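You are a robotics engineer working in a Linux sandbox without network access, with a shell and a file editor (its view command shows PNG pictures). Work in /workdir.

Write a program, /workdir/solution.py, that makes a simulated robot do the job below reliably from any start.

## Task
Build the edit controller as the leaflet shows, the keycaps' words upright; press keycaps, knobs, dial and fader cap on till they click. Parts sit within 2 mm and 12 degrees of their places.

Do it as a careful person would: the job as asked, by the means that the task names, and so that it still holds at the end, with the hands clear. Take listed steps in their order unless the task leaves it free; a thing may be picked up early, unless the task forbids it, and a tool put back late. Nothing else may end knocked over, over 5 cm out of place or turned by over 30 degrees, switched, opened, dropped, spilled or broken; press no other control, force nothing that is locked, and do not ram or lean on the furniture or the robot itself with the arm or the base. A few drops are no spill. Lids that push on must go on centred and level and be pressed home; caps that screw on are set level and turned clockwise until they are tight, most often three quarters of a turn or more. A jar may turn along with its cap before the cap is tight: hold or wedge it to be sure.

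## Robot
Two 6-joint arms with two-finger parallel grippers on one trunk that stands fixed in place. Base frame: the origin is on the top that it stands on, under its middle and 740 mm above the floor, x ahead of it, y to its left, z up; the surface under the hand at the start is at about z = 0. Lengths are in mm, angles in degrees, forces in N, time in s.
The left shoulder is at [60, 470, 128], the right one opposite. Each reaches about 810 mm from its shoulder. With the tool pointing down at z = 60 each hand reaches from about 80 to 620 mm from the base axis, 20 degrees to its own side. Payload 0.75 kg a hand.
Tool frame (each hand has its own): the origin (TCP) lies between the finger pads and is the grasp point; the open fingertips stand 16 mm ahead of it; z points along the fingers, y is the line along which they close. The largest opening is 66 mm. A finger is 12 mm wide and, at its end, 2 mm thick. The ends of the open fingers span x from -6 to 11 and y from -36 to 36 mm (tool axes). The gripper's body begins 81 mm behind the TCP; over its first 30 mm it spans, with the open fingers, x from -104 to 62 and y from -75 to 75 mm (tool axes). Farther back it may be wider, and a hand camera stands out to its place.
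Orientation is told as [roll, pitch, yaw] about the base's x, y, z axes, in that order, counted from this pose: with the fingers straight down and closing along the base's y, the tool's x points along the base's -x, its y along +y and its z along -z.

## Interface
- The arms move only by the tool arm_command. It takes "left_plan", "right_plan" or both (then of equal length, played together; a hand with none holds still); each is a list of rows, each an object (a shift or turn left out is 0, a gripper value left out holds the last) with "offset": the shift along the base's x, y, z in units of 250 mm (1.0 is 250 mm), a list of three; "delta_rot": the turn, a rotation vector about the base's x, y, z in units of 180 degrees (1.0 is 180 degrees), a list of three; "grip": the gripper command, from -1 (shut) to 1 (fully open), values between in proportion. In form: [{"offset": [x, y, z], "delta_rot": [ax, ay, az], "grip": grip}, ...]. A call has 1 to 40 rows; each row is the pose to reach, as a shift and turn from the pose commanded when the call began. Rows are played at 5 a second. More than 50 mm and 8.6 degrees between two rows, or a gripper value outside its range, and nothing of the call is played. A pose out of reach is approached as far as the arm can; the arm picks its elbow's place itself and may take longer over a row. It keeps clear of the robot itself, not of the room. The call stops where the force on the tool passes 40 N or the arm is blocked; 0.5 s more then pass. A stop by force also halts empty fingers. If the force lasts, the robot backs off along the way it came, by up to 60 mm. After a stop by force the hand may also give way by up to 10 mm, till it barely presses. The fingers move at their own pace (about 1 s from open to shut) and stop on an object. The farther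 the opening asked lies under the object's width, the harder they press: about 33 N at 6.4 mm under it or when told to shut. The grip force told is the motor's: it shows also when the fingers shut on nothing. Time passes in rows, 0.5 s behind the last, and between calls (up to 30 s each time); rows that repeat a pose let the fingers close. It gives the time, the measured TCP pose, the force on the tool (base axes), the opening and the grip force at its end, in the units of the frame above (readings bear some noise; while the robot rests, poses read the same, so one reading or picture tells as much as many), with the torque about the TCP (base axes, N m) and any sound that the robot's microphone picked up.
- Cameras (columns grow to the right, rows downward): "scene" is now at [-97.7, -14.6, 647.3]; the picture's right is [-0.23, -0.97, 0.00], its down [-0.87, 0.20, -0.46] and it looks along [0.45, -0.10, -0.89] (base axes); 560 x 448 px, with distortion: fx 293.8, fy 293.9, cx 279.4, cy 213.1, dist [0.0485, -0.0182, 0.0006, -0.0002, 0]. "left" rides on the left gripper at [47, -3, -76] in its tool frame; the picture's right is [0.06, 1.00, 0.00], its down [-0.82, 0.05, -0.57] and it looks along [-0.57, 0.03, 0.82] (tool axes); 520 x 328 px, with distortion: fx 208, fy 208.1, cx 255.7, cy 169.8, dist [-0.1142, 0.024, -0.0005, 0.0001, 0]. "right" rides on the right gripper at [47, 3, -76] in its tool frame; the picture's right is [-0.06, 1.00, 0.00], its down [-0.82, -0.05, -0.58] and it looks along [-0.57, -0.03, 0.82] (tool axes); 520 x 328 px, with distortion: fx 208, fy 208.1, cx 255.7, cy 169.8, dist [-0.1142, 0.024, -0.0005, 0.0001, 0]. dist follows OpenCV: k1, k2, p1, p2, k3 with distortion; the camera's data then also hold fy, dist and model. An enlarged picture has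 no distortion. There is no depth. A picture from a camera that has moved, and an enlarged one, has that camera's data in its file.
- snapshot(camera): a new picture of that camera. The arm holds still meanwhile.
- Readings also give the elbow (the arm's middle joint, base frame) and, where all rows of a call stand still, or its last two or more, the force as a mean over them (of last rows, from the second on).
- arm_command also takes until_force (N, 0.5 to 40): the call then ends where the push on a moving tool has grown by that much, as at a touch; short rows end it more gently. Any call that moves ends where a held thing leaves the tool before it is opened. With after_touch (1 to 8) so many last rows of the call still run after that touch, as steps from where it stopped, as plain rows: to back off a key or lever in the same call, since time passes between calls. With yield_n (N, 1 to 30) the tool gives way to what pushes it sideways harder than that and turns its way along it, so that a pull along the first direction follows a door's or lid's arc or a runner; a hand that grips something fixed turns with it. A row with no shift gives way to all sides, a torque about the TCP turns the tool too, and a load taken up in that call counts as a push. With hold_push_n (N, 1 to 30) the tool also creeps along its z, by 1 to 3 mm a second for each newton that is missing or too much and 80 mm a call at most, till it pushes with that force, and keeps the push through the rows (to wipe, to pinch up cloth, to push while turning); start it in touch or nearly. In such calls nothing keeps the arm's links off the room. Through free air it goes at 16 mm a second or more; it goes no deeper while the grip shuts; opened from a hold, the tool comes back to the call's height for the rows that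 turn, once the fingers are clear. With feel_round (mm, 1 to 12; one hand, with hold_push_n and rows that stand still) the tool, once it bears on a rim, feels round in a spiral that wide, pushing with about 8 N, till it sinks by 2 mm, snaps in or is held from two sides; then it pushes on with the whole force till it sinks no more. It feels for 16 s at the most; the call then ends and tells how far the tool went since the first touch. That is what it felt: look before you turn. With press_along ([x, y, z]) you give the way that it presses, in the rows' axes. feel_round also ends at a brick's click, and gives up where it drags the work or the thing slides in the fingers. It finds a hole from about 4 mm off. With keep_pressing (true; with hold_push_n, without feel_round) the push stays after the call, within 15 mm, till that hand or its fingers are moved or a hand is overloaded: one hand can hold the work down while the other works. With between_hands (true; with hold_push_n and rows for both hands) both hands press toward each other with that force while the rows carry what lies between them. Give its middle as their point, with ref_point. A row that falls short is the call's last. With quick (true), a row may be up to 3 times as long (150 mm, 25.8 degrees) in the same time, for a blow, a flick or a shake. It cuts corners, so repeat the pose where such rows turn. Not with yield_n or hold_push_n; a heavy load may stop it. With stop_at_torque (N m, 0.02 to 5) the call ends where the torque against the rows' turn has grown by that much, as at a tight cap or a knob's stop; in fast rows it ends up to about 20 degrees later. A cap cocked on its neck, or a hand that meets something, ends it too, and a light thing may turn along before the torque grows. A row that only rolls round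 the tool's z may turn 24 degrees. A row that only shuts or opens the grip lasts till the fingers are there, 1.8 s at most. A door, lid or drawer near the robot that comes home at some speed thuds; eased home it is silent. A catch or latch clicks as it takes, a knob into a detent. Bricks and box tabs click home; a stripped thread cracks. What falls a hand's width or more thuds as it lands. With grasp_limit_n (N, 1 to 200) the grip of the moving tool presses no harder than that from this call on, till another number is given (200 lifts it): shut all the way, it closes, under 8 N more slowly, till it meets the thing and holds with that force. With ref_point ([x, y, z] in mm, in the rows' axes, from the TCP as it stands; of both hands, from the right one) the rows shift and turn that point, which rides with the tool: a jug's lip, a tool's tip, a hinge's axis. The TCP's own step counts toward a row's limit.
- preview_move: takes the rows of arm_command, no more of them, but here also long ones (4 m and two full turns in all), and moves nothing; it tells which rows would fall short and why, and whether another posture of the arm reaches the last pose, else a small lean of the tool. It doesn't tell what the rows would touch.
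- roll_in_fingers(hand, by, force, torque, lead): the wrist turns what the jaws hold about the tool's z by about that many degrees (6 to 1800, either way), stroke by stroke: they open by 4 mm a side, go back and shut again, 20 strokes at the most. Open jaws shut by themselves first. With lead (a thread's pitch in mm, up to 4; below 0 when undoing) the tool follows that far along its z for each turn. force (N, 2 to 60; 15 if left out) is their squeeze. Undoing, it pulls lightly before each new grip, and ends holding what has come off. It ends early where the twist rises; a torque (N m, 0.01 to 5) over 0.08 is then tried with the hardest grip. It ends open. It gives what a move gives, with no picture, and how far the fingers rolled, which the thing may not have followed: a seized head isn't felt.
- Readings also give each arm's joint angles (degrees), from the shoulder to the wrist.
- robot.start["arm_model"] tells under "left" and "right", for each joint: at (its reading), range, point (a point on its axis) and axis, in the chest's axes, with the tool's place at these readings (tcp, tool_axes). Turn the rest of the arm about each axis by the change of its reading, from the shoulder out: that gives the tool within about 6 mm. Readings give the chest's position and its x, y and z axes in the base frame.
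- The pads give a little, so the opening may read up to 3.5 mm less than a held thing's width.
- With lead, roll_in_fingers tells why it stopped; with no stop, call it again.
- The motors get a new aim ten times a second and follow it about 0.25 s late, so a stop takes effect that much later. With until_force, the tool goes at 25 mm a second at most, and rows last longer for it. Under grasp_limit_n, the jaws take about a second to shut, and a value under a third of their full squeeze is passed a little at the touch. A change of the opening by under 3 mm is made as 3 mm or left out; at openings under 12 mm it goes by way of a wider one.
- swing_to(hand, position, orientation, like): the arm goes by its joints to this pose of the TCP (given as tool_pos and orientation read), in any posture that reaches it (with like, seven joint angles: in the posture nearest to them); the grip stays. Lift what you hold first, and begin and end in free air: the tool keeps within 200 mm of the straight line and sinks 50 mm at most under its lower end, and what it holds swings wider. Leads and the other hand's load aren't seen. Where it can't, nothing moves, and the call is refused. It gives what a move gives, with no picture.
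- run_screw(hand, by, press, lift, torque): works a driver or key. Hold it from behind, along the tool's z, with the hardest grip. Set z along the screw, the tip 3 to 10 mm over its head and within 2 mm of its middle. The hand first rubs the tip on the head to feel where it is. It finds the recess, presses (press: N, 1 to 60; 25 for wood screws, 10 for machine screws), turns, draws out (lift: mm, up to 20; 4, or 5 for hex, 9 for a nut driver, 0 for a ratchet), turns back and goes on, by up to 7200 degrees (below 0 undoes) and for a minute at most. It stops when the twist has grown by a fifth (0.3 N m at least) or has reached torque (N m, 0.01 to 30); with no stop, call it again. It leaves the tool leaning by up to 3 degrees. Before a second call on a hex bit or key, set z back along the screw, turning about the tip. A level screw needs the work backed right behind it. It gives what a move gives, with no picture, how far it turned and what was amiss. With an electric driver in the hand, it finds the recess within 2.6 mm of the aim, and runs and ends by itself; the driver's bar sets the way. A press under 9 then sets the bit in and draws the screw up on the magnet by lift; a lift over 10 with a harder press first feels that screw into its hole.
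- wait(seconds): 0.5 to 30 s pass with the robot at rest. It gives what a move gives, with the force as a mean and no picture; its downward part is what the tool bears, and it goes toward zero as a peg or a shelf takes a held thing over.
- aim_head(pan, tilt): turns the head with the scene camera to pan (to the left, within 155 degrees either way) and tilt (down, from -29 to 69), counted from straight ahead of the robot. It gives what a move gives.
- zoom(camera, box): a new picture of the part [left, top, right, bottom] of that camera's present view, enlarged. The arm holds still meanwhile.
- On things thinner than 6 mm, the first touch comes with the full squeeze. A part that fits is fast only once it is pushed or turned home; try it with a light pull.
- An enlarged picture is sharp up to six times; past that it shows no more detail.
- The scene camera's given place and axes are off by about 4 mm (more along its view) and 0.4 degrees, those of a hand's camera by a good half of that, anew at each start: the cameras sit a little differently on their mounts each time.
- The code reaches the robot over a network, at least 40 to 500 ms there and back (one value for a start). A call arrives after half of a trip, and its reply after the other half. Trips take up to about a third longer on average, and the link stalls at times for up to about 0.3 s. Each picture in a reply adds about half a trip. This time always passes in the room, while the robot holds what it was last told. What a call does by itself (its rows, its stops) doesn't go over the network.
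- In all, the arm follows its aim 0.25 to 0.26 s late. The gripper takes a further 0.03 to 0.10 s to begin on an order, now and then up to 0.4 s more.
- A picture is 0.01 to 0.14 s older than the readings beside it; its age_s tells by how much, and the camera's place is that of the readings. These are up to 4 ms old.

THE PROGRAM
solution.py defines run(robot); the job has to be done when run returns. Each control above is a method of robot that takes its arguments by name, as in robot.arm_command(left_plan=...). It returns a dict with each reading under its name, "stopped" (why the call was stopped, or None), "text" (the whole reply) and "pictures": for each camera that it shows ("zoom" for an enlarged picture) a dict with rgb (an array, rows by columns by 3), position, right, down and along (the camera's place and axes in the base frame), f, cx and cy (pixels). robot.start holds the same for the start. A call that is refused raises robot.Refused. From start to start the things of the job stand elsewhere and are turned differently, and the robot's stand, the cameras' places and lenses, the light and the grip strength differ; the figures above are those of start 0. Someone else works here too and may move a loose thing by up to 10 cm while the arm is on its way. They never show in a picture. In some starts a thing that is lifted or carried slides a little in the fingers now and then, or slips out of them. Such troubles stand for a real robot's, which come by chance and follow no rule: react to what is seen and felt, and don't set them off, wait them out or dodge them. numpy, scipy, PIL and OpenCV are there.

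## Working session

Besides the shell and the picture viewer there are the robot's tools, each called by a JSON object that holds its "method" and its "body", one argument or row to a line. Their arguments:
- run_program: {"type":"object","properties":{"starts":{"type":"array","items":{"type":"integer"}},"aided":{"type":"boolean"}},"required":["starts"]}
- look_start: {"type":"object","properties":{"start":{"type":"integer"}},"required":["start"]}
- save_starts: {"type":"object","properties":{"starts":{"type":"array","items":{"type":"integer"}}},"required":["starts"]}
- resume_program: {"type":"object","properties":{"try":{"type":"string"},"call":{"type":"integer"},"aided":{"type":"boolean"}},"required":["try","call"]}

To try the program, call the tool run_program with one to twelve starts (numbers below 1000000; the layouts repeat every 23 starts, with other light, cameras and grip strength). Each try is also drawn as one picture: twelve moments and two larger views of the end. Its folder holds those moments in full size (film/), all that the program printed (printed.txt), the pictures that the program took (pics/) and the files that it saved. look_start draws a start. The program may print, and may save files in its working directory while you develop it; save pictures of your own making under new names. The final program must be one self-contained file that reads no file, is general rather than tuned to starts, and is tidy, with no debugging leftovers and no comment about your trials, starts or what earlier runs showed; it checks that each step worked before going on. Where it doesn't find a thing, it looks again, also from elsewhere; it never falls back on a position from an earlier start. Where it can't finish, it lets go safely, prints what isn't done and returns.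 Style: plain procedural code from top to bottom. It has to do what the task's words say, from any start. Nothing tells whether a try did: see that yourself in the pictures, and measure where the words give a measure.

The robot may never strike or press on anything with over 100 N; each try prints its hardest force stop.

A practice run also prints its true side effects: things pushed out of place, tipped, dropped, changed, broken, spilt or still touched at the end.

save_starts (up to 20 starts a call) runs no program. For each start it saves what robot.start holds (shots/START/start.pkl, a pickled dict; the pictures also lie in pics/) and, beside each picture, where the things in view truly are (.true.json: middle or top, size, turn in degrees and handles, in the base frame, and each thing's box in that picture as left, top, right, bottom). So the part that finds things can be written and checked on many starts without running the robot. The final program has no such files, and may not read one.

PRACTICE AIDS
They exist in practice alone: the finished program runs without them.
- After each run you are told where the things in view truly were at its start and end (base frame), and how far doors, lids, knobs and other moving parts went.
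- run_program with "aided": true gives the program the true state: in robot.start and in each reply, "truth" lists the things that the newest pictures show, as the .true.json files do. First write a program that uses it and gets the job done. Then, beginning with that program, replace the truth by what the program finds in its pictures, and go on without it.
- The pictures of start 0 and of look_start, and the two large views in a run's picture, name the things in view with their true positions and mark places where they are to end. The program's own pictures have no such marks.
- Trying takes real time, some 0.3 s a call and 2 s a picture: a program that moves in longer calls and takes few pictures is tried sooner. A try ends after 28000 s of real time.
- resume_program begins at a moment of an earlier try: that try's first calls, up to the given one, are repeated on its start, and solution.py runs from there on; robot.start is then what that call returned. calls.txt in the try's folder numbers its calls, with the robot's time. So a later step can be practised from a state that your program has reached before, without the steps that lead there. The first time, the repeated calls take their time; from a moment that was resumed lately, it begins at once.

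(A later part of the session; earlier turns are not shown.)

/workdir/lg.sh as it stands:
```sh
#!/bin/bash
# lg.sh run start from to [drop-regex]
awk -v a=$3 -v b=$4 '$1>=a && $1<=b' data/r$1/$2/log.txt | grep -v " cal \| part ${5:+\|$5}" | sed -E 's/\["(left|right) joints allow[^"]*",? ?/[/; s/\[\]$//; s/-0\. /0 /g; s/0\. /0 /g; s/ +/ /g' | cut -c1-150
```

```bash
cd /workdir; cat src/a_head.py src/b_shapes.py src/b_z_parts.py
```

```text
"""Builds the edit controller: switches, keycaps, fader cap, knobs, shuttle ring and jog dial, in the leaflet's order.

Lengths are in mm and angles in degrees. A pose is a 4 x 4 matrix. A part's frame has its origin in the middle of its
underside and z up; the case's frame has its origin in the middle of its top, x to the right and y to the back.
"""
import itertools

import cv2
import numpy as np
from scipy.optimize import least_squares
from scipy.spatial import ConvexHull
from scipy.spatial.transform import Rotation

cv2.setNumThreads(1)
norm = np.linalg.norm
inv = np.linalg.inv
UP = np.array([0.0, 0.0, 1.0])


class Record:
    """Named values; unlike a dict, one record equals no other."""

    def __init__(self, **values):
        self.__dict__.update(values)


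# ---------------------------------------------------------------- poses

def rx(angle):
    c, s = np.cos(np.radians(angle)), np.sin(np.radians(angle))
    return np.array([[1, 0, 0], [0, c, -s], [0, s, c]])


def ry(angle):
    c, s = np.cos(np.radians(angle)), np.sin(np.radians(angle))
    return np.array([[c, 0, s], [0, 1, 0], [-s, 0, c]])


def rz(angle):
    c, s = np.cos(np.radians(angle)), np.sin(np.radians(angle))
    return np.array([[c, -s, 0], [s, c, 0], [0, 0, 1]])


def turn(vector):
    return cv2.Rodrigues(np.radians(np.asarray(vector, float)))[0]


def turn_vector(matrix):
    return Rotation.from_matrix(matrix[:3, :3]).as_rotvec(degrees=True)


def frame(rotation=None, position=(0, 0, 0)):
    pose = np.eye(4)
    if rotation is not None:
        pose[:3, :3] = rotation
    pose[:3, 3] = position
    return pose


def shift(x, y, z):
    return frame(None, (x, y, z))


def moved(pose, vector):
    return shift(*vector) @ pose


def apply(pose, points):
    return np.asarray(points, float) @ pose[:3, :3].T + pose[:3, 3]


def twist(change):
    """The pose for a small shift (first three numbers) and turn (last three)."""
    return frame(turn(change[3:]), change[:3])


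def untwist(pose):
    return np.r_[pose[:3, 3], turn_vector(pose)]


def unit(vector):
    return np.asarray(vector, float) / max(norm(vector), 1e-9)


def angle_between(a, b):
    return np.degrees(np.arccos(np.clip(unit(a) @ unit(b), -1, 1)))


def turn_onto(a, b):
    """The smallest rotation that takes direction a to direction b."""
    axis = np.cross(a, b)
    if norm(axis) < 1e-6:
        axis = np.cross(a, [0.3, 0.5, 0.8])
    return turn(unit(axis) * angle_between(a, b))


# ---------------------------------------------------------------- shapes
# A shape is a list of convex pieces, each of one material. A flat piece is a mark that shows from one side only.

def piece(material, points):
    points = np.array(points, float)
    planes = np.unique(ConvexHull(points).equations.round(5), axis=0)
    middle = (points.min(0) + points.max(0)) / 2
    return dict(material=material, points=points, planes=planes, middle=middle, radius=norm(points - middle, axis=1).max())


def mark(material, points, side=1):
    return dict(material=material, points=np.array(points, float), side=side)


def oblong(width, depth, z, x=0.0, y=0.0):
    return [(x + i * width / 2, y + j * depth / 2, z) for i, j in ((1, 1), (-1, 1), (-1, -1), (1, -1))]


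def circle(diameter, z, x=0.0, y=0.0, corners=32):
    angles = np.arange(corners) * 2 * np.pi / corners
    return [(x + diameter / 2 * np.cos(a), y + diameter / 2 * np.sin(a), z) for a in angles]


def square_piece(material, *levels):
    return piece(material, [p for width, z in levels for p in oblong(width, width, z)])


def round_piece(material, *levels, x=0.0, y=0.0):
    return piece(material, [p for diameter, z in levels for p in circle(diameter, z, x, y)])


def rounded_block(material, width, depth, height, radius):
    steps = np.radians([0, 30, 60, 90])
    corner = np.unique(np.round([(np.cos(a) * np.cos(b), np.sin(a) * np.cos(b), np.sin(b)) for a in steps for b in steps], 6), axis=0)
    corner = corner * radius + np.array([width, depth, height]) / 2 - radius
    return piece(material, np.vstack([corner * signs for signs in itertools.product((1, -1), repeat=3)]) + (0, 0, height / 2))


def prism(width, depth, low, high, x=0.0, y=0.0):
    """A plain solid to keep clear of, as ten planes. Without a depth it is round."""
    c, s = np.cos(np.arange(8) * np.pi / 4), np.sin(np.arange(8) * np.pi / 4)
    reach = np.abs(c) * width / 2 + np.abs(s) * depth / 2 if depth else width / 2
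    return np.vstack([np.c_[c, s, 0 * c, -reach - c * x - s * y], (0, 0, 1, -high), (0, 0, -1, low)])


def placed(shape, pose):
    """A shape's pieces in another frame; marks stay level."""
    return [piece(one["material"], apply(pose, one["points"])) if "planes" in one else dict(one, points=apply(pose, one["points"])) for one in shape]


# ---------------------------------------------------------------- the controller and its parts

# Hue range and least vividness of the coloured materials.
HUES = dict(red=(-14, 10, 0.45), orange=(17, 33, 0.55), yellow=(44, 64, 0.5), green=(112, 145, 0.33), blue=(205, 230, 0.36),
            purple=(255, 295, 0.25), brown=(8, 26, 0.38), gold=(32, 58, 0.48))

BOARD_HEIGHT, BOARD_SIZE = 15.0, (200, 720)
BOARD = [mark("any", oblong(*BOARD_SIZE, 0)), piece("any", oblong(*BOARD_SIZE, -0.2) + oblong(*BOARD_SIZE, -BOARD_HEIGHT))]
CASE_HEIGHT = 27.5
SOCKETS = [(x, y) for y in (26, -26) for x in (-100, -64, -28)]
RING_WALL = 8.8
LEVER, SHAFTS, HUB = (18, 8), [(64, 44), (108, 44)], (85.1, -22)

CASE = ([piece("any", rounded_block("any", 260, 136, 24.2, 3.9)["points"] - (0, 0, 24.2)), mark("dark", oblong(3.15, 84, 0, LEVER[0])),
         round_piece("dark", (38.4, 0), (38.4, 3.7), (34.8, 5.5), x=HUB[0], y=HUB[1]), round_piece(None, (6, 5.5), (6, 15.6), x=HUB[0], y=HUB[1]),
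         piece(None, oblong(12, 6, 0, *LEVER) + oblong(12, 6, 2, *LEVER)), piece(None, oblong(8, 3, 0, *LEVER) + oblong(8, 3, 10.5, *LEVER))]
        + [mark("dark", oblong(16.25, 16.25, 0, x, y)) for x, y in SOCKETS]
        + [mark("dark", oblong(7.5, 0.8, 0, LEVER[0] + x, y)) for x in (-5.25, 5.25) for y in range(-36, 37, 12)]
        + [round_piece("any", (5.2, 0), (5.2, 1.4), x=x, y=y) for x in (-122, 122) for y in (-60, 60)]
        + [round_piece("any", (6, 2), (6, 10.6), (3.5, 11.9), x=x, y=y) for x, y in SHAFTS]
        + [round_piece(None, (12, 0), (12, 2), x=x, y=y) for x, y in SHAFTS])

SWITCH = [square_piece("dark", (13.7, 0), (16, 1.8), (16, 8)), square_piece("light", (18, 8), (18, 15.5)), square_piece("light", (18, 15.5), (15.3, 17)),
          square_piece("brown", (9, 17), (9, 18.6)), square_piece("brown", (6, 18.6), (6, 24)), square_piece("brown", (6, 24), (3.5, 26))]
FADER = [rounded_block("purple", 24, 14, 16, 2.5), mark("light", oblong(20.3, 1.5, 16))]
KNOB = [round_piece("gold", (20.5, 0), (20.5, 16.2), (18.9, 17)), mark("any", circle(18.9, 17))]
RING = [round_piece("dark", (57.6, 0), (57.6, 10.6), (55.4, 11.6)), mark("any", circle(40, 11.6)), mark("any", circle(40, 0), -1)]
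DIAL = [round_piece("any", (36, 0), (36, 19), (34.3, 20)), mark("any", circle(34.3, 20)), mark("dark", circle(24, 20)),
        mark("light", circle(21.8, 20))]

CASE_SOLID = np.array([prism(260, 136, -24, 0), prism(38.4, 0, 0, 5.5, *HUB), prism(6, 0, 0, 15.6, *HUB), prism(8, 3, 0, 10.5, *LEVER)]
                      + [prism(6, 0, 0, 12, *place) for place in SHAFTS])


def new_kind(name, shape, colour, count, sides, grip, word=None):
    """sides is the number of turns about z that look alike (0 for all); grip is the height at which the fingers pinch it."""
    points = np.vstack([one["points"] for one in shape])
    size = points.max(0) - points.min(0)
    solid = [prism(18, 18, 0, 17), prism(7, 7, 17, 26)] if shape is SWITCH else [prism(size[0], size[1] if sides else 0, 0, size[2])]
    corners = points[::max(len(points) // 16, 1)]
    skin = np.unique(np.vstack([points] + [(corners[:, None] * share + corners * (1 - share)).reshape(-1, 3) for share in (0.3, 0.5)]), axis=0)
    return Record(name=name, shape=shape, colour=colour, count=count, sides=sides, grip=grip * UP, word=word, points=points, skin=skin, size=size,
                  middle=size * UP / 2, solid=np.array(solid))


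KEYS = [new_kind(word + " keycap", [rounded_block(colour, 24, 24, 14, 2.6)], colour, 1, 4, 7, word)
        for word, colour in (("IN", "green"), ("MARK", "yellow"), ("OUT", "red"), ("BACK", "blue"), ("STOP", "light"), ("PLAY", "orange"))]
SWITCHES = new_kind("switch", SWITCH, "brown", 6, 4, 13)
FADER_CAP = new_kind("fader cap", FADER, "purple", 1, 2, 8)
KNOBS = new_kind("knob", KNOB, "gold", 2, 0, 8.5)
SHUTTLE_RING = new_kind("shuttle ring", RING, "dark", 1, 0, 9)
JOG_DIAL = new_kind("jog dial", DIAL, "light", 1, 0, 13)
KINDS = [SWITCHES] + KEYS + [FADER_CAP, KNOBS, SHUTTLE_RING, JOG_DIAL]


def new_step(kind, place, height, entry):
    """A part with its seat on the case; entry is the height at which it first meets what it goes on."""
    return Record(kind=kind, seat=shift(*place, height), depth=entry - height, clicks=kind not in (SWITCHES, SHUTTLE_RING))


STEPS = ([new_step(SWITCHES, place, -8, 0) for place in SOCKETS] + [new_step(key, place, 11.7, 18) for key, place in zip(KEYS, SOCKETS)]
         + [new_step(FADER_CAP, LEVER, 1.5, 10.5)] + [new_step(KNOBS, place, 2, 12) for place in SHAFTS]
         + [new_step(SHUTTLE_RING, HUB, 0, 5.5), new_step(JOG_DIAL, HUB, 5.7, 15.6)])
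```

```bash
cd /workdir; grep -n "MOVE knob" data/r22/89/log.txt | cut -c1-100; ./lg.sh 22 89 555 640 | head -90
```

```text
381:535 838s MOVE knob left 0.10 [307.2 190.  37.4] 0.00 36.50 None
385:537 841s MOVE knob left 0.10 [322.6 152.2 37.5] 0.00 36.50 None
407:567 882s MOVE knob left 0.74 [311.4 190.1 34.9] 0.00 36.50 [310. 190. 15.]
413:579 902s MOVE knob left 0.18 [310.7 187.1 36.9] 0.00 36.50 None
558 868s case 0.91 [0.6 1.3 -0.3 -2.6 1.7 0 ]
559 868s after knob 0.70 [0.3 -0.4 1. 0.6 0.1 -0.1]
562 875s press 10 [-0.1 -0.6 -0.9] [-0.5 -2.3 12.4] 
563 876s press 14 [2.4 1.7 -3.8] [-1.3 -3.1 12.8] 
564 878s press 18 [3.8 2.4 -5. ] [-1.3 -2.7 20.4] 
565 879s SOUND ['heard: snap'] ['heard']
565 879s press 22 [3.4 2.1 -5.7] [0.4 -7.7 26. ] ['heard: snap']
567 882s MOVE knob left 0.74 [311.4 190.1 34.9] 0.00 36.50 [310 190 15.]
569 885s see knob 0.80 [0 0.5 0 1.5 0.8 1.2]
571 888s closed in [0.8 -1. -0.1] [0.8 -0.6 1.6]
572 890s shut 19.80 20.50
575 897s set down [1.4 -1.7 1.7] [-0.1 0.9 1.1]
579 902s see knob 0.82 [-4. 0.7 -0.6 0.2 0 2. ]
579 902s MOVE knob left 0.18 [310.7 187.1 36.9] 0.00 36.50 None
581 904s CREEP [0 -0.7 -0.8]
581 904s see knob 0.74 [0.1 0 -1.3 -0.3 -0.1 -0.6]
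583 907s closed in [0.2 -0.1 -0.6] [0.8 -1.3 1.5]
584 908s shut 19.80 20.50
587 913s CREEP [-1.1 -0.7 -0.9]
587 913s hold knob 0.68 [0.1 0 -1.2 0 0.2 0 ]
588 913s case 0.90 [0.5 0.4 0.1 -0.1 0 0 ]
590 917s case 0.92 [-0.1 0.2 0.8 -0.2 0.1 0 ]
590 917s set on knob 0 [0.3 -1.7 9.6] [0.4 -1.8 10 -0.2 -0.8 -0.2] [-1.4 -1.6 8. ]
592 919s CREEP [-1.1 -0.4 -0.1]
592 919s hold knob 0.69 [0.1 0 -0.1 0 0.1 0 ]
593 919s case 0.92 [-0.2 0 0.7 0.1 0 -0.1]
595 924s CREEP [-1. -0.5 -0.3]
595 924s case 0.93 [-0.1 0 -0.5 -0.2 -0.1 -0.1]
595 924s set on knob 1 [-0.2 0 5.3] [-0.2 0.1 4.8 -0.1 -0.4 -0.3] [-1.2 0.5 1.7]
600 930s CREEP [-1. -0.7 -0.2]
600 930s case 0.89 [-0.1 0.2 0 -0.2 0.2 -0.1]
601 930s after knob 0.65 [0 -0.1 1.6 0.4 0.3 0.6]
604 937s press 10 [2. -0.5 -2.4] [-0.9 -3.2 6.8] 
605 938s press 14 [4.4 1.4 -7.7] [-1.7 -4.4 10.7] 
606 939s press 18 [4.9 1.6 -8.2] [-1.4 0.7 17.7] 
607 940s press 22 [5.4 2. -8.8] [-0.3 -6.8 24.8] 
608 942s press 26 [5.4 2. -8.8] [-1.4 -4.5 30.9] 
609 943s press 28 [5.4 2.1 -8.8] [-1.4 -4.1 32.2] 
610 944s press 30 [5.4 2.1 -8.8] [-0.7 -3.2 33.9] 
611 945s press 32 [5.4 2.1 -8.8] [-0.2 -6.2 38.4] 
616 956s press 10 [1.6 0.3 -2.1] [-0.6 -3.3 7.5] 
617 957s press 14 [4.1 1.9 -7.8] [-1.8 -2.9 9.7] 
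618 958s press 18 [4.3 2.1 -8.1] [-1.3 -0.5 17.6] 
619 959s press 22 [4.8 2.5 -8.8] [-1.4 -3.9 24.9] 
620 960s press 26 [4.7 2.5 -8.8] [-0.9 -3.9 30.3] 
621 962s press 28 [4.8 2.5 -8.8] [-1.3 -4.2 32.8] 
622 963s press 30 [4.8 2.5 -8.8] [-1.8 -3.2 33. ] 
623 964s press 32 [4.8 2.5 -8.8] [-1.3 -7.1 38.4] 
625 968s NO CLICK knob
625 968s MOVE shuttle ring right 2.11 [334. -239.1 37.8] 0.00 24.80 None
629 975s CREEP [-0.9 0.9 -0.4]
629 975s see shuttle ring 0.74 [-4.2 1.1 0.4 0.1 -0.2 4. ]
631 978s closed in [-0.3 -0.1 0.3] [0.1 1. 2.2]
632 980s shut 8.60 8.80
635 984s CREEP [-1. 0.9 -0.5]
635 984s hold shuttle ring 0.55 [0 -0.5 -2.4 0.2 0.8 0 ]
636 984s case 0.80 [0.2 -1.3 -1. 0.5 -2.8 -0.2]
638 993s CREEP [-1.4 1.1 0 ]
638 993s case 0.82 [0.8 0.6 1.5 -0.1 2.3 0.2]
638 993s set on shuttle ring 0 [-0.2 -1.5 3. ] [-1.5 -1.1 1.2 0.2 0.2 -0.2] [0.6 -0.1 2.2]
640 997s CREEP [-1.3 1.3 0.5]
640 997s hold shuttle ring 0.57 [-0.2 0 -0.1 0.2 0 0 ]
```

```bash
cd /workdir; sed -n 595,640p data/r22/89/calls.txt | cut -c1-200; cat debug.py
```

```text
595 923.8 s zoom
596 925.5 s arm_command
597 926.7 s arm_command
598 928.1 s arm_command
599 929.7 s arm_command
600 929.8 s zoom
601 930.3 s zoom
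602 931.6 s arm_command
603 935.6 s arm_command
604 936.9 s arm_command
605 938.1 s arm_command
606 939.3 s arm_command
607 940.5 s arm_command
608 941.7 s arm_command
609 942.9 s arm_command
610 944.1 s arm_command
611 945.3 s arm_command
612 946.9 s arm_command
613 949.5 s arm_command
614 950.3 s arm_command
615 954.3 s arm_command
616 955.5 s arm_command
617 956.8 s arm_command
618 958.0 s arm_command
619 959.1 s arm_command
620 960.4 s arm_command
621 961.6 s arm_command
622 962.8 s arm_command
623 964.0 s arm_command
624 965.6 s arm_command
625 968.2 s arm_command
626 969.3 s arm_command
627 972.5 s arm_command
628 975.3 s arm_command
629 975.4 s zoom
630 977.5 s arm_command
631 978.3 s arm_command
632 979.7 s arm_command
633 981.1 s arm_command
634 984.4 s arm_command
635 984.4 s zoom
636 985.2 s zoom
637 992.7 s arm_command
638 992.8 s zoom
639 996.9 s arm_command
640 997.0 s zoom
import pickle,time
np.set_printoptions(precision=1,suppress=True,linewidth=200)
CALLS=[0]; CLOCK=[0.0]; LOG=[]; OUT=open('log.txt','w')
def note(tag,*a,**k):
    f=lambda x:f'{x:.2f}' if isinstance(x,(float,np.floating)) else str(x).replace('  ',' ').replace('[ ','[')
    line=f'{CALLS[0]} {CLOCK[0]:.0f}s {tag} '+' '.join(map(f,a))
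    OUT.write(line+'\n'); OUT.flush()
    if tag in('END','FAIL'): print(line)
    if 'view' in k: k['view']={x:y for x,y in k['view'].items() if x not in('rgb','blockers')}
    if k: LOG.append(dict(k,tag=tag,args=a,call=CALLS[0])); pickle.dump(LOG,open('log.pkl','wb'))
def heard(arm):
    return [l for l in arm.reply['text'].split('\n') if not l.startswith(('left_','right_','chest','head','time','stops so'))] or ''
class watched:
    def __init__(s,r): s.r=r; s.start=r.start; s.Refused=r.Refused
    def __getattr__(s,n):
        def call(**k):
            CALLS[0]+=1; rep=getattr(s.r,n)(**k); CLOCK[0]=rep.get('time',CLOCK[0]) or CLOCK[0]
            x=[l for l in rep['text'].split('\n') if 'sound' in l or 'heard' in l]
            if x: note('SOUND',x,[a for a in rep if 'ound' in a or 'heard' in a])
            return rep
        return call
_run=run
def run(robot):
    try: _run(robot)
    except Exception as e:
        import traceback; OUT.write('99999 0s CRASH '+traceback.format_exc()); OUT.flush(); raise SystemExit('CRASH '+repr(e)[:100])
```

```bash
cd /workdir; for d in data/r2[012]/*; do s=${d##*/}; echo -n "$d L$((s%23)): "; awk '/ after /{k=$4; z=$0; sub(/.*\[/,"",z); split(z,a," "); zz=a[3]} /press /{p=$0} /SOUND/{getline; if ($3=="press"){x=$0; gsub(/[\[\]]/," ",x); split(x,b," "); printf "%s(%s|%s|%s) ", substr(k,1,2), zz, b[7], b[10]} else printf "early "} /NO CLICK/{printf "NOCLICK "}' $d/log.txt; echo; done
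```

```text
data/r20/15 L15: IN(1.5|-1.7|15.5) MA(1.6|-1.3|8.6) OU(1.3|-1.6|28.7) BA(2.4|-0.3|25.4) ST(2.2|-0.2|23.9) PL(2.|-0.|24.2) fa(0.7|-2.6|14.9) kn(1.4|-0.5|11.6) kn(1.2|-4.4|18.1) jo(1.3|-4.5|15.7) 
data/r20/17 L17: IN(2.|-2.1|23.1) MA(2.|-2.6|27.2) OU(1.8|-2.6|18.6) BA(1.5|-3.|21.4) ST(1.6|-2.7|10.9) PL(1.4|-2.8|24.3) fa(1.4|-1.5|22.3) kn(0.7|-3.7|25.9) kn(1.|-9.1|24.5) jo(0.6|-2.1|28.4) 
data/r20/18 L18: IN(2.2|-6.9|21.2) MA(1.5|-6.5|23.5) OU(1.3|-5.|30.5) BA(0.6|-5.7|25.9) ST(2.3|-2.3|20.6) PL(1.9|-2.3|24.8) fa(1.3|-0.6|14.8) kn(1.5|-2.4|23.) kn(1.7|-2.5|18.7) jo(1.3|-2.2|20.5) 
data/r20/2 L2: IN(1.7|-0.9|18.8) MA(1.4|-1.3|19.1) OU(1.5|-0.7|14.4) BA(1.7|-0.9|21.7) ST(1.8|-0.8|26.5) PL(1.5|-0.8|18.9) fa(1.2|-0.6|20.1) kn(1.5|-0.8|33.4) kn(2.|-0.6|17.6) jo(1.5|-0.4|21.5) 
data/r20/20 L20: IN(2.1|-1.2|25.4) MA(1.8|-1.6|29.2) OU(1.4|-2.1|21.9) BA(1.5|-1.3|22.1) ST(1.3|-1.6|16.9) PL(1.6|-1.4|13.9) fa(1.4|-0.7|16.1) kn(1.3|-4.3|23.4) kn(1.5|-7.5|18.8) jo(1.2|-0.7|16.7) 
data/r20/23 L0: 
data/r20/3 L3: IN(-2.4|-0.3|16.5) MA(1.7|-0.4|17.6) OU(1.8|-0.7|28.2) BA(1.9|-1.2|17.9) ST(1.9|-1.6|21.6) PL(1.4|-1.7|23.1) fa(1.9|-0.9|22.3) kn(0.9|-4.2|25.6) kn(0.9|-4.3|28.1) jo(1.4|-0.|21.1) 
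data/r20/31 L8: IN(1.4|-1.6|8.) MA(1.7|-0.7|20.2) OU(1.4|-1.1|8.9) BA(1.8|-0.8|12.3) ST(2.|-1.1|24.7) PL(1.7|-1.4|13.5) fa(1.2|-0.7|13.6) kn(1.8|-1.|24.3) kn(2.3|-0.8|12.5) jo(1.6|-0.7|17.3) 
data/r20/37 L14: IN(1.6|-2.7|18.5) MA(1.2|-2.|13.4) OU(1.4|-2.2|22.9) BA(1.4|-2.3|25.) ST(1.9|-1.1|19.) PL(1.5|-1.5|27.6) fa(0.8|-2.8|16.) kn(0.9|-2.8|25.3) kn(2.1|-2.2|21.3) jo(1.1|-1.1|28.4) 
data/r20/5 L5: IN(1.6|-2.2|19.) MA(1.6|-2.|23.9) OU(1.5|-2.4|14.7) BA(1.6|-2.3|26.5) ST(1.9|-2.|19.3) PL(1.4|-2.2|15.1) fa(1.1|-1.5|21.1) kn(1.5|-2.2|29.4) kn(1.8|-1.|23.5) jo(1.8|-1.2|25.7) 
data/r20/7 L7: IN(2.4|-0.6|14.1) MA(1.5|-2.8|17.6) OU(1.4|-2.2|26.4) BA(0.5|-2.8|20.4) ST(2.2|-2.|14.2) PL(1.8|-2.|12.5) fa(1.5|-1.1|18.7) kn(1.7|-1.4|14.6) kn(2.|-1.5|23.2) jo(1.4|-1.5|21.2) 
data/r20/9 L9: IN(1.5|-10.9|15.9) MA(1.3|-8.4|22.6) OU(1.1|-3.8|24.9) BA(1.8|-2.5|24.6) ST(1.5|-2.|23.5) PL(1.6|-1.4|21.4) fa(1.5|-0.6|16.6) kn(0.6|-1.5|22.7) kn(-0.4|-1.2|23.3) jo(0.7|-1.4|19.8) 
data/r21/46 L0: IN(1.7|-1.|23.5) MA(1.|-3.1|16.9) OU(1.1|-2.9|13.6) BA(1.7|-2.|9.6) ST(2.3|-2.1|13.) PL(1.8|-1.6|18.7) fa(1.6|-1.9|21.5) kn(0.6|-2.1|16.7) kn(1.|-2.3|23.1) jo(0.9|-1.4|19.8) 
data/r21/47 L1: IN(1.4|-2.4|18.2) MA(1.3|-2.2|17.4) OU(1.2|-2.3|20.2) BA(0.5|-3.5|20.6) ST(2.|-1.9|16.7) PL(1.8|-2.|25.8) fa(1.4|-1.5|15.) kn(1.7|-1.8|22.1) kn(1.5|-1.7|22.1) jo(1.|-1.6|20.8) 
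data/r21/48 L2: IN(1.8|-1.4|12.2) early OU(0.9|-2.9|24.9) BA(1.9|-1.2|22.3) ST(1.7|-2.6|25.1) PL(1.3|-2.3|16.8) fa(1.2|-2.3|29.8) kn(1.4|-2.2|28.5) kn(1.4|-2.1|28.4) jo(1.9|-1.6|25.9) 
data/r21/52 L6: IN(1.9|-2.5|26.7) 
data/r21/53 L7: IN(1.5|-0.8|25.4) MA(1.|-1.8|19.3) OU(1.3|-2.7|25.4) BA(1.|-1.5|13.8) ST(1.9|-3.2|13.9) PL(1.3|-2.6|31.8) fa(1.5|-0.6|22.1) kn(1.2|-0.6|21.4) kn(0.7|-2.3|27.9) jo(1.2|-1.8|26.1) 
data/r21/57 L11: IN(2.4|0.4|11.4) MA(1.4|-2.2|14.8) OU(1.7|-2.4|21.8) BA(1.7|-0.6|20.9) ST(1.9|-2.3|28.2) PL(1.6|-2.7|23.4) fa(1.3|0.1|20.7) kn(0.6|-0.1|21.5) kn(2.4|-1.6|18.8) jo(1.6|-1.6|15.8) 
data/r21/59 L13: IN(1.9|-1.3|13.6) MA(1.4|-1.5|10.6) OU(1.4|-2.|14.7) early ST(1.5|-2.1|20.6) PL(1.9|-1.4|15.5) fa(1.3|-1.1|19.7) kn(1.5|-1.9|27.7) kn(1.8|-1.2|18.9) jo(1.3|-0.9|25.2) 
data/r21/62 L16: IN(1.8|-2.4|15.5) MA(1.2|-2.6|25.3) OU(1.1|-2.9|18.2) BA(1.1|-3.1|22.8) ST(2.2|-2.7|25.) PL(1.6|-2.9|24.8) fa(1.3|-2.4|20.6) kn(1.2|-2.2|27.6) kn(1.8|-2.2|25.3) jo(1.5|-2.|16.6) 
data/r21/65 L19: IN(2.|-2.1|11.7) MA(1.6|-2.4|12.7) OU(1.6|-2.3|23.1) BA(1.8|-1.8|13.6) ST(1.4|-3.4|13.2) PL(1.6|-2.6|23.6) fa(1.5|-0.9|18.) kn(0.8|-8.2|21.6) kn(0.8|-12.9|22.7) jo(1.|-2.4|27.6) 
data/r21/68 L22: IN(1.7|-1.3|13.6) MA(1.9|-2.1|13.5) OU(1.5|-2.3|17.) BA(1.8|-2.|16.8) ST(2.2|-2.1|18.1) PL(1.5|-2.3|15.2) fa(2.|-1.7|16.7) kn(1.9|-1.5|15.3) kn(1.7|-2.|17.8) jo(1.4|-1.7|27.4) 
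data/r22/72 L3: IN(2.3|-1.7|24.2) MA(2.2|-2.3|25.1) OU(1.9|-2.3|27.2) BA(1.1|-3.2|14.5) ST(1.8|-2.9|19.4) PL(1.3|-3.1|22.2) fa(1.|-1.|29.7) kn(0.9|-3.1|19.4) kn(1.|-3.4|28.3) jo(1.2|-1.6|20.) 
data/r22/73 L4: IN(2.3|-0.1|25.2) MA(1.9|-0.3|21.2) OU(1.9|-0.4|22.5) BA(2.1|-0.4|21.7) ST(1.5|-0.8|21.4) PL(1.5|-0.6|25.1) fa(1.|-1.7|20.9) kn(0.8|-10.1|34.8) kn(1.3|-13.5|26.8) jo(1.1|-0.4|20.7) 
data/r22/75 L6: IN(1.9|-0.5|26.3) MA(1.9|0.1|22.) OU(1.7|0.1|15.3) BA(1.6|-0.3|17.4) ST(2.4|0.2|23.4) PL(2.|0.4|24.4) fa(1.6|0.1|20.8) kn(1.6|-0.3|18.4) kn(1.4|-0.3|23.5) jo(1.9|0.7|20.3) 
data/r22/77 L8: IN(1.|-1.7|23.6) MA(1.8|-1.4|21.) OU(1.5|-1.7|13.3) BA(1.6|-1.6|23.8) ST(1.8|-1.6|20.5) PL(1.8|-1.4|18.8) fa(1.1|-0.9|19.3) kn(1.7|-1.8|18.2) kn(2.6|-0.8|12.8) jo(1.4|-0.7|23.8) 
data/r22/78 L9: IN(1.6|-10.|21.) MA(1.2|-4.8|19.3) OU(1.|-4.|21.8) BA(1.5|-2.4|19.9) ST(2.2|-1.4|20.3) PL(1.6|-1.4|20.8) fa(1.5|0.9|24.9) kn(0.2|0.1|15.6) kn(0.2|0.5|30.8) jo(1.6|-0.3|20.7) 
data/r22/79 L10: IN(1.9|0.8|21.9) MA(1.3|-2.7|16.) OU(1.5|-2.8|14.8) BA(2.3|-1.6|17.6) ST(2.4|-2.5|19.5) PL(1.6|-2.8|24.) fa(1.6|-2.1|27.9) kn(1.9|-2.3|17.9) kn(2.2|-2.5|13.3) jo(1.9|-2.1|24.9) 
data/r22/81 L12: IN(1.9|0.7|19.4) MA(1.5|-1.9|27.5) OU(1.5|-2.1|14.7) early ST(2.1|-1.9|20.5) PL(1.7|-1.9|18.) fa(1.7|-1.5|16.9) kn(1.|-1.7|16.) kn(1.5|-1.2|15.9) jo(1.9|-0.7|19.) 
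data/r22/83 L14: IN(1.8|-3.|19.6) MA(1.5|-2.7|18.6) OU(1.3|-2.1|11.8) BA(1.7|-2.5|24.7) ST(2.1|-1.4|13.3) PL(1.6|-1.8|12.2) fa(0.9|-0.2|19.4) kn(1.3|-3.3|31.8) kn(1.6|-3.|17.9) jo(1.1|-1.1|18.4) 
data/r22/86 L17: IN(2.1|-2.4|12.4) MA(1.4|-3.|23.5) OU(1.7|-2.8|23.2) BA(1.6|-2.4|19.4) ST(1.6|-3.|24.8) PL(1.4|-3.1|22.9) fa(1.1|-1.1|22.8) kn(0.6|-3.9|14.8) kn(0.9|-8.6|24.8) jo(1.2|-1.8|21.) 
data/r22/87 L18: IN(2.9|-5.3|25.7) MA(1.5|-6.|19.4) OU(1.2|-4.3|28.2) BA(0.4|-4.3|21.) ST(2.3|-2.|18.7) PL(1.4|-2.|24.4) fa(1.7|-1.|28.4) kn(1.6|-1.6|20.4) kn(1.2|-1.8|20.3) jo(1.5|-1.3|24.5) 
data/r22/89 L20: IN(1.6|-0.9|21.) MA(2.3|-1.5|27.3) OU(1.1|-1.9|25.8) BA(1.6|-1.5|23.9) ST(1.7|-1.4|23.3) PL(1.8|-1.6|23.) fa(1.4|-2.|27.9) kn(1.|-5.7|26.) NOCLICK jo(1.6|-0.6|19.2) 
data/r22/90 L21: IN(0.8|-3.5|23.9) MA(1.2|-3.|23.4) OU(1.4|-2.7|17.9) BA(1.6|-1.1|15.3) ST(2.4|-1.6|12.4) PL(1.3|-3.3|25.4) fa(1.4|-0.3|16.8) kn(0.4|-1.|25.5) kn(0.6|-2.7|21.) jo(1.3|-1.7|22.1) 
```

```bash
cd /workdir; cat src/c_fit.py src/e_calibrate.py src/f_survey.py
```

```text
# ---------------------------------------------------------------- fitting shapes to pictures

def as_view(picture, camera=None, white=(1, 1, 1)):
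    """A picture without distortion, with its colours balanced and its camera's pose."""
    if camera is None:
        camera = frame(np.array([picture["right"], picture["down"], picture["along"]]).T, picture["position"])
        camera[:3, :3] = Rotation.from_matrix(camera[:3, :3]).as_matrix()
    rgb = np.minimum(cv2.GaussianBlur(np.asarray(picture["rgb"], np.float32), (0, 0), 0.7) / np.float32(white), np.float32(255 / max(white)))
    return dict(rgb=rgb, camera=camera, f=picture["f"], centre=np.array([picture["cx"], picture["cy"]]) - 0.5, blockers=[])


def project(view, points):
    local = (np.asarray(points, float) - view["camera"][:3, 3]) @ view["camera"][:3, :3]
    return view["centre"] + view["f"] * local[..., :2] / np.maximum(local[..., 2:], 5)


def ray(view, pixels):
    flat = (np.asarray(pixels, float) - view["centre"]) / view["f"]
    return np.concatenate([flat, np.ones_like(flat[..., :1])], -1) @ view["camera"][:3, :3].T


def on_level(view, pixels, z):
    """Where the rays through these pixels meet the level plane at height z."""
    rays, eye = ray(view, pixels), view["camera"][:3, 3]
    return eye + rays * (z - eye[2]) / rays[..., 2:]


def inside(view, pixels, margin=3):
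    rows, columns = view["rgb"].shape[:2]
    return ((pixels >= margin) & (pixels < (columns - margin, rows - margin))).all(-1)


def sample(image, pixels):
    pixels = np.asarray(pixels, np.float32)
    return cv2.remap(image, pixels[..., 0], pixels[..., 1], cv2.INTER_LINEAR, borderMode=cv2.BORDER_REPLICATE)


def ramp(value, low, high):
    return np.clip((value - low) / (high - low), 0, 1)


def likeness(rgb, material):
    """How much each colour looks like the material, from 0 to 1."""
    hsv = cv2.cvtColor(np.ascontiguousarray(rgb, np.float32).reshape(1, -1, 3), cv2.COLOR_RGB2HSV).reshape(rgb.shape)
    first, last, palest = HUES[material]
    off = np.abs((hsv[..., 0] - (first + last) / 2 + 180) % 360 - 180) - (last - first) / 2
    vivid = hsv[..., 1] * hsv[..., 2] / (np.minimum(hsv[..., 2], 130) + 10)
    like = ramp(off, 5, 0) * ramp(vivid, palest - 0.08, palest + 0.08) * ramp(hsv[..., 2], 18, 34)
    return np.maximum(like, 0.8 * ramp(rgb[..., 1], 215, 235)) if material == "gold" else like


def covered(points, eye, pieces, margin=-0.05):
    """Which points lie behind one of the pieces, seen from the eye."""
    hit = np.zeros(len(points), bool)
    rays = points - eye
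    length = norm(rays, axis=1)
    for one in pieces:
        if "planes" not in one:
            continue
        aim = one["middle"] - eye
        near = np.flatnonzero(aim @ aim - (rays @ aim / length) ** 2 < (one["radius"] + abs(margin)) ** 2)
        if len(near):
            clear = one["planes"][:, :3] @ eye + one["planes"][:, 3] - margin
            rate = rays[near] @ one["planes"][:, :3].T
            cross = -clear / np.where(np.abs(rate) < 1e-9, 1e-9, rate)
            enter = np.where(rate < 0, cross, 0).max(1)
            hit[near] |= enter < np.where(rate >= 0, cross, 1).min(1).clip(max=1)
    return hit


def outline(view, shape, pose, blockers=(), spacing=4.0):
    """Points along the shape's visible contours: their places on the shape, outward normals in the picture, materials."""
    eye = apply(inv(pose), view["camera"][:3, 3])
    places, normals, materials = [np.zeros((0, 3))], [np.zeros((0, 2))], []
    for one in shape:
        if one["material"] is None or ("side" in one and one["side"] * unit(eye - one["points"][0])[2] < 0.25):
            continue
        world = apply(pose, one["points"])
        if ((world - view["camera"][:3, 3]) @ view["camera"][:3, 2]).min() < 25:
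            continue
        pixels = project(view, world)
        order = cv2.convexHull(pixels.astype(np.float32), returnPoints=False).ravel()
        following = np.roll(order, -1)
        sides = pixels[following] - pixels[order]
        lengths = norm(sides, axis=1) + 1e-9
        ends = np.cumsum(lengths)
        count = max(int(ends[-1] / spacing), 6)
        along = (np.arange(count) + 0.5) * ends[-1] / count
        k = np.searchsorted(ends, along)
        share = 1 - (ends[k] - along) / lengths[k]
        points = one["points"][order[k]] * (1 - share[:, None]) + one["points"][following[k]] * share[:, None]
        keep = ~covered(points, eye, [other for other in shape if other is not one])
        if len(one["points"]) <= 12:
            keep &= np.minimum(share, 1 - share) * lengths[k] > 1.5
        places.append(points[keep])
        normals.append((sides[k, ::-1] * (1, -1) / lengths[k, None])[keep])
        materials += [one["material"]] * keep.sum()
    places, normals, materials = np.vstack(places), np.vstack(normals), np.array(materials, str)
    world = apply(pose, places)
    keep = inside(view, project(view, world))
    for other, other_pose in blockers:
        back = inv(other_pose)
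        keep &= ~covered(apply(back, world), apply(back, view["camera"][:3, 3]), other, 1.0)
    return places[keep], normals[keep], materials[keep]


def edge_strength(inner, outer, material):
    """How well the step between two colours suits the border of the material, from 0 to 1."""
    level = (inner + outer).mean(-1) / 2 + 25
    step = norm(inner - outer, axis=-1) / level
    strength = step / (step + 0.15)
    if material in HUES:
        return strength
    brighter = (inner - outer).sum(-1) > 0
    if material == "dark":
        return strength * (~brighter | (inner.max(-1) < 80))
    return strength * np.where(brighter, 1, 0.6) if material == "light" else strength


def edge_profiles(view, pixels, normals, materials, reach):
    """Along each normal: the strength of the edges that are there, and their exact offsets in pixels."""
    offsets = np.arange(-reach - 3, reach + 4)
    lines = pixels[:, None] + offsets[:, None] * normals[:, None]
    across = normals[:, None, ::-1] * (1, -1)
    colours = sum(sample(view["rgb"], lines + k * across) for k in (-1.2, 0, 1.2)) / 3
    slope = norm(colours[:, 4:-2] - colours[:, 2:-4], axis=-1)
    before = norm(colours[:, 3:-3] - colours[:, 1:-5], axis=-1)
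    after = norm(colours[:, 5:-1] - colours[:, 3:-3], axis=-1)
    exact = offsets[3:-3] + np.clip((after - before) / (2 * np.maximum(2 * slope - before - after, 1e-3)), -0.6, 0.6)
    strength = np.zeros_like(slope)
    for material in set(materials):
        rows = materials == material
        strength[rows] = edge_strength(colours[rows, 2:-4], colours[rows, 4:-2], material)
        if material in HUES:
            like = likeness(colours[rows], material)
            strength[rows] *= 0.2 + 0.8 * np.clip(like[:, :-6] - like[:, 6:], 0, 1)
    return strength * (slope >= before) * (slope > after), exact


def pixel_motion(view, pose, places, normals):
    """How far each contour point moves along its normal for a twist of the pose."""
    local = apply(inv(view["camera"]) @ pose, places)
    rate = np.c_[normals, -(normals * local[:, :2]).sum(1) / local[:, 2]] * view["f"] / local[:, 2:]
    rate = rate @ view["camera"][:3, :3].T @ pose[:3, :3]
    return np.c_[rate, np.radians(np.cross(places, rate))]


def best_shift(view, pixels, normals, materials, reach, stride=1):
    """The shift in the picture that lays the contour points best on edges, and the mean edge strength there."""
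    steps = np.arange(-reach, reach + 1, stride)
    grid = np.stack(np.meshgrid(steps, steps), -1).reshape(-1, 2)
    total = np.zeros(len(grid))
    for material in set(materials):
        rows = materials == material
        spots, half = pixels[rows, None] + grid, normals[rows, None] * max(1.2, stride)
        inner, outer = sample(view["rgb"], spots - half), sample(view["rgb"], spots + half)
        strength = edge_strength(inner, outer, material)
        if material in HUES:
            strength *= 0.2 + 0.8 * np.clip(likeness(inner, material) - likeness(outer, material), 0, 1)
        total += strength.sum(0)
    total *= 1 - 0.05 * norm(grid, axis=1) ** 2 / reach ** 2
    return grid[total.argmax()], total.max() / len(pixels)


def fit(view, shape, guess, doubt, blockers=(), search=0.0, widths=(4, 2.5, 1.5, 1, 0.7), spacing=4.0):
    """Refines a pose by the edges in a picture.

    doubt is the guess's covariance for twists, or its six standard deviations; search is how far off it may be in mm.
    Returns the pose, the share of the contours that was found, and the covariance.
    """
    trust = inv(np.diag(np.square(doubt)) if np.ndim(doubt) == 1 else doubt)
    pose, score, information = guess, 0.0, trust
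    for width in ([0] if search else []) + list(widths):
        places, normals, materials = outline(view, shape, pose, blockers, spacing * (1 if width else 1.7))
        if len(places) < 10:
            return guess, 0.0, inv(trust)
        pixels = project(view, apply(pose, places))
        motion = pixel_motion(view, pose, places, normals)
        so_far = untwist(inv(guess) @ pose)
        if not width:
            distance = norm(apply(pose, places).mean(0) - view["camera"][:3, 3])
            reach = max(int(search * view["f"] / distance), 2)
            stride = reach // 14 + 1
            offset = best_shift(view, pixels, normals, materials, reach, stride)[0]
            if stride > 2:
                offset = offset + best_shift(view, pixels + offset, normals, materials, stride)[0]
            sideways = apply(pose, places).mean(0) - view["camera"][:3, 3]
            pose = moved(pose, view["camera"][:3, :2] @ offset * (sideways @ view["camera"][:3, 2]) / view["f"])
            continue
        strength, exact = edge_profiles(view, pixels, normals, materials, int(2.5 * width + 2))
        change = np.zeros(6)
        for _ in range(4):
            miss = exact - (motion @ change)[:, None]
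            votes = strength ** 2 * np.exp(-0.5 * (miss / width) ** 2)
            chosen = np.arange(len(votes)), votes.argmax(1)
            weight = votes[chosen] / (votes.sum(1) + 0.08) / (0.3 + 0.5 * width ** 2)
            information = trust + motion.T @ (motion * weight[:, None])
            change = np.linalg.solve(information, motion.T @ (weight * exact[chosen]) - trust @ so_far)
        pose = pose @ twist(change)
        score = float((ramp(strength, 0.1, 0.45) * np.exp(-0.5 * (miss / max(width, 1)) ** 2)).max(1).mean())
    return pose, score, inv(information)


# ---------------------------------------------------------------- calibrating an arm on the case

def fit_errors(arm, sightings, case):
    """The arm's errors that explain best where its camera saw the case."""
    def misses(scaled):
        errors = scaled[:18] * ARM_DOUBT
        back = inv(case @ twist(scaled[18:] * (0.3, 0.3, 0.7, 0.3, 0.2, 0.1)))
        parts = [weights @ untwist(back @ camera_pose(arm, joints, errors) @ seen) for joints, seen, weights in sightings]
        return np.concatenate(parts + [scaled])

    result = least_squares(misses, np.r_[arm.errors / ARM_DOUBT, np.zeros(6)], max_nfev=6)
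    return result.x[:18] * ARM_DOUBT, np.abs(result.fun[:-24]).reshape(-1, 6).max(1)


def viewpoint(arm, target, yaw, lean, distance):
    """A tool pose from which the hand's camera sees the target just above the fingers, or None."""
    outward = unit((target - SHOULDERS[arm.hand]) * (1, 1, 0))
    axes = rz(np.degrees(np.arctan2(outward[1], outward[0]))) @ ry(lean[0]) @ rx(lean[1]) @ rz(yaw) @ DOWN
    for nearer in range(0, 90, 15):
        pose = frame(axes, target - outward * nearer - axes @ (arm.mount[:3, 3] + distance * unit((-0.2, 0, 1))))
        joints = joints_for(arm, pose)
        if in_reach(joints) and joints[2] > 40:
            return pose
    return None


def calibrate(cell, arm, turned):
    """Looks at the case from several sides. Tells whether enough of the views agree on the arm's errors."""
    case, sightings = cell.case, []
    arm.errors, arm.white = np.zeros(18), np.ones(3)
    for other in cell.arms:
        park(other)
    for yaw, lean, distance in ((0, (-10, 0), 250), (-50, (-25, 15), 220), (-110, (-5, 0), 210), (-60, (8, -18), 230), (10, (-25, -20), 200),
                                (60, (5, 15), 220), (115, (-15, 0), 230), (50, (0, 0), 200)):
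        pose = viewpoint(arm, case[:3, 3], yaw + turned, lean, distance)
        if pose is None:
            continue
        go(arm, [pose], gap=66)
        view = look(arm, case[:3, 3], 1.2)
        guesses = [(case @ frame(rz(angle)), 30) for angle in (-4, 0, 4)] * (len(sightings) < 3) + [(case, 14), (case, 4)]
        found, score, spread = max((fit(view, CASE, guess, [10, 10, 10, 3, 3, 3], view["blockers"], search, (8, 5, 3, 2, 1.5, 1, 0.7, 0.7), 3)
                                    for guess, search in guesses), key=lambda r: r[1])
        note("cal", arm.hand, score, untwist(inv(case) @ found))  #D
        if score > 0.7:
            weights = inv(np.linalg.cholesky(9 * spread + np.diag([0.4, 0.4, 0.4, 0.15, 0.15, 0.15]) ** 2))
            sightings.append((arm.joints, inv(view["camera"]) @ found, weights))
            arm.errors, misses = fit_errors(arm, sightings, case)
            arm.white = arm.white * case_colour(view, found) ** (1 / len(sightings))
    while len(sightings) > 5 and misses.max() > 3.5:
        del sightings[misses.argmax()]
        arm.errors, misses = fit_errors(arm, sightings, case)
    note("calibrated", arm.hand, len(sightings), misses if sightings else 0, arm.errors)  #D
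    return len(sightings) >= 5 and misses.max() < 5


# ---------------------------------------------------------------- the view from the head

def wide_picture(robot):
    """One sharp picture of the work area, put together from enlarged tiles."""
    whole = robot.snapshot(camera="scene")["pictures"]["scene"]
    corners = project(as_view(whole), [(x, y, 0) for x in (40, 460) for y in (-450, 390)])
    low, high = corners.min(0).clip(0), np.minimum(corners.max(0), whole["rgb"].shape[1::-1])
    size = (high[0] - low[0]) / 3.85 * np.array([1, 0.8])
    rows = int(np.ceil((high[1] - low[1]) / size[1] / 0.96))
    tiles = [robot.zoom(camera="scene", box=np.r_[x, y, x + size[0], y + size[1]].round().astype(int).tolist())["pictures"]["zoom"]
             for y in np.linspace(low[1], high[1] - size[1], rows) for x in np.linspace(low[0], high[0] - size[0], 4)]
    return stitched(tiles)


def stitched(tiles):
    f = np.mean([tile["f"] for tile in tiles])
    origins = np.array([(-tile["cx"] / tile["f"] * f, -tile["cy"] / tile["f"] * f) for tile in tiles])
    low = origins.min(0)
    size = tuple((origins.max(0) - low + tiles[0]["rgb"].shape[1::-1]).astype(int).tolist())
    total, weight = 0, 1e-6
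    for tile, origin in zip(tiles, origins):
        scale = f / tile["f"]
        warp = np.c_[np.eye(2) * scale, origin - low + (scale - 1) / 2]
        share = cv2.warpAffine(np.pad(np.ones(np.array(tile["rgb"].shape[:2]) - 4, np.float32), 2), warp, size)[..., None]
        total = total + share * cv2.warpAffine(np.float32(tile["rgb"]), warp, size, flags=cv2.INTER_CUBIC)
        weight = weight + share
    return dict(tiles[0], rgb=(total / weight).clip(0, 255), f=f, cx=-low[0], cy=-low[1])


def from_above(view, z, step):
    """The picture as a map of the level at height z, and the place of each of its pixels."""
    places = np.stack(np.meshgrid(np.arange(-30, 560, step), np.arange(-560, 490, step), [z], indexing="ij"), -1)[:, :, 0].astype(float)
    return sample(cv2.GaussianBlur(view["rgb"], (0, 0), step * 0.7), project(view, places)), places


def best_matches(image, places, draw, size, yaws, count):
    """The level poses at which a drawing matches the map best. draw gives its brightness at (x, y)."""
    steps = (np.arange(size) - size // 2) * (places[1, 0, 0] - places[0, 0, 0])
    grid = np.stack(np.meshgrid(steps, steps, [0], indexing="ij"), -1)[:, :, 0]
    image, found = cv2.copyMakeBorder(np.float32(image), *[size // 2] * 4, cv2.BORDER_REPLICATE), []
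    for yaw in yaws:
        local = grid @ rz(yaw)
        drawing = cv2.GaussianBlur(np.float32(draw(local[..., 0], local[..., 1])), (0, 0), 0.8)
        match = cv2.matchTemplate(image, drawing, cv2.TM_CCORR)
        row, column = np.unravel_index(match.argmax(), match.shape)
        found.append((match.max(), frame(rz(yaw), places[row, column])))
    return [pose for _, pose in sorted(found, key=lambda one: -one[0])[:count]]


def rim(x, y, width, depth, band):
    """Plus one just inside an oblong's border and minus one just outside."""
    beyond = np.maximum(np.abs(x) - width / 2, np.abs(y) - depth / 2)
    drawing = -np.clip(beyond / 3, -1, 1) * (np.abs(beyond) < band)
    return drawing - drawing.sum() / np.abs(drawing).sum() * np.abs(drawing)


def find_board(view, case):
    """The board's pose and how well it fits."""
    rgb, places = from_above(view, BOARD_HEIGHT, 4)
    green = ((2 * rgb[..., 1] - rgb[..., 0] - rgb[..., 2]) / (rgb.sum(-1) + 30)).clip(0, 0.12)
    guess, = best_matches(-green, places, lambda x, y: rim(x, y, *BOARD_SIZE, 24), 201, np.arange(-30, 31, 1.0), 1)
    blockers, results = [(CASE[:1], case)], []
    for x, z in itertools.product((-4, 0, 4, 8), (-8, 0, 8)):
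        start = moved(guess, (x, 0, 0) + z * unit(view["camera"][:3, 3] - guess[:3, 3]))
        level = fit(view, BOARD, start, [8, 8, 8, 0.002, 0.002, 1], blockers, 0, (10, 6, 4, 3), 14)[0]
        results.append(fit(view, BOARD, level, [8, 8, 8, 0.3, 0.3, 1], blockers, 0, (3, 2, 1.5, 1, 1), 14)[:2])
    return max(results, key=lambda r: r[1])


def case_drawing(x, y):
    holes = sum((np.abs(x - u) < 8) & (np.abs(y - v) < 8) for u, v in SOCKETS) + (np.hypot(x - HUB[0], y - HUB[1]) < 19)
    top = (np.abs(x) < 125) & (np.abs(y) < 63)
    return rim(x, y, 260, 136, 12) - 0.6 * (holes - top * holes.sum() / top.sum())


def find_case(view, mounted, last=None):
    """The case's pose and how well it fits. mounted are the shapes on it, with their poses in its frame."""
    def refine(guess, search):
        blockers = [(shape, guess @ pose) for shape, pose in mounted]
        return fit(view, CASE, guess, [8, 8, 3, 3, 3, 2], blockers, search, (8, 5, 3, 2, 1.5, 1, 0.7, 0.7))[:2]

    results = [] if last is None else [refine(last, 8)]
    if not results or results[0][1] < 0.75:
        rgb, places = from_above(view, BOARD_HEIGHT + CASE_HEIGHT, 3)
        guesses = best_matches(np.log(rgb.min(-1) + 40), places, case_drawing, 111, np.arange(0, 360, 3.0), 4)
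        results += [refine(guess @ frame(rz(flip)), 8) for guess in guesses for flip in (0, 180)]
    return max(results, key=lambda r: r[1])


def case_colour(view, case):
    """The colour cast of a view, taken from the grey top of the case."""
    spots = project(view, apply(case, [(x, y, 0) for x in range(-110, 111, 20) for y in (-55, 0, 50)]))
    colour = np.median(sample(view["rgb"], spots[None, inside(view, spots)])[0], axis=0)
    return colour / colour.mean()
```

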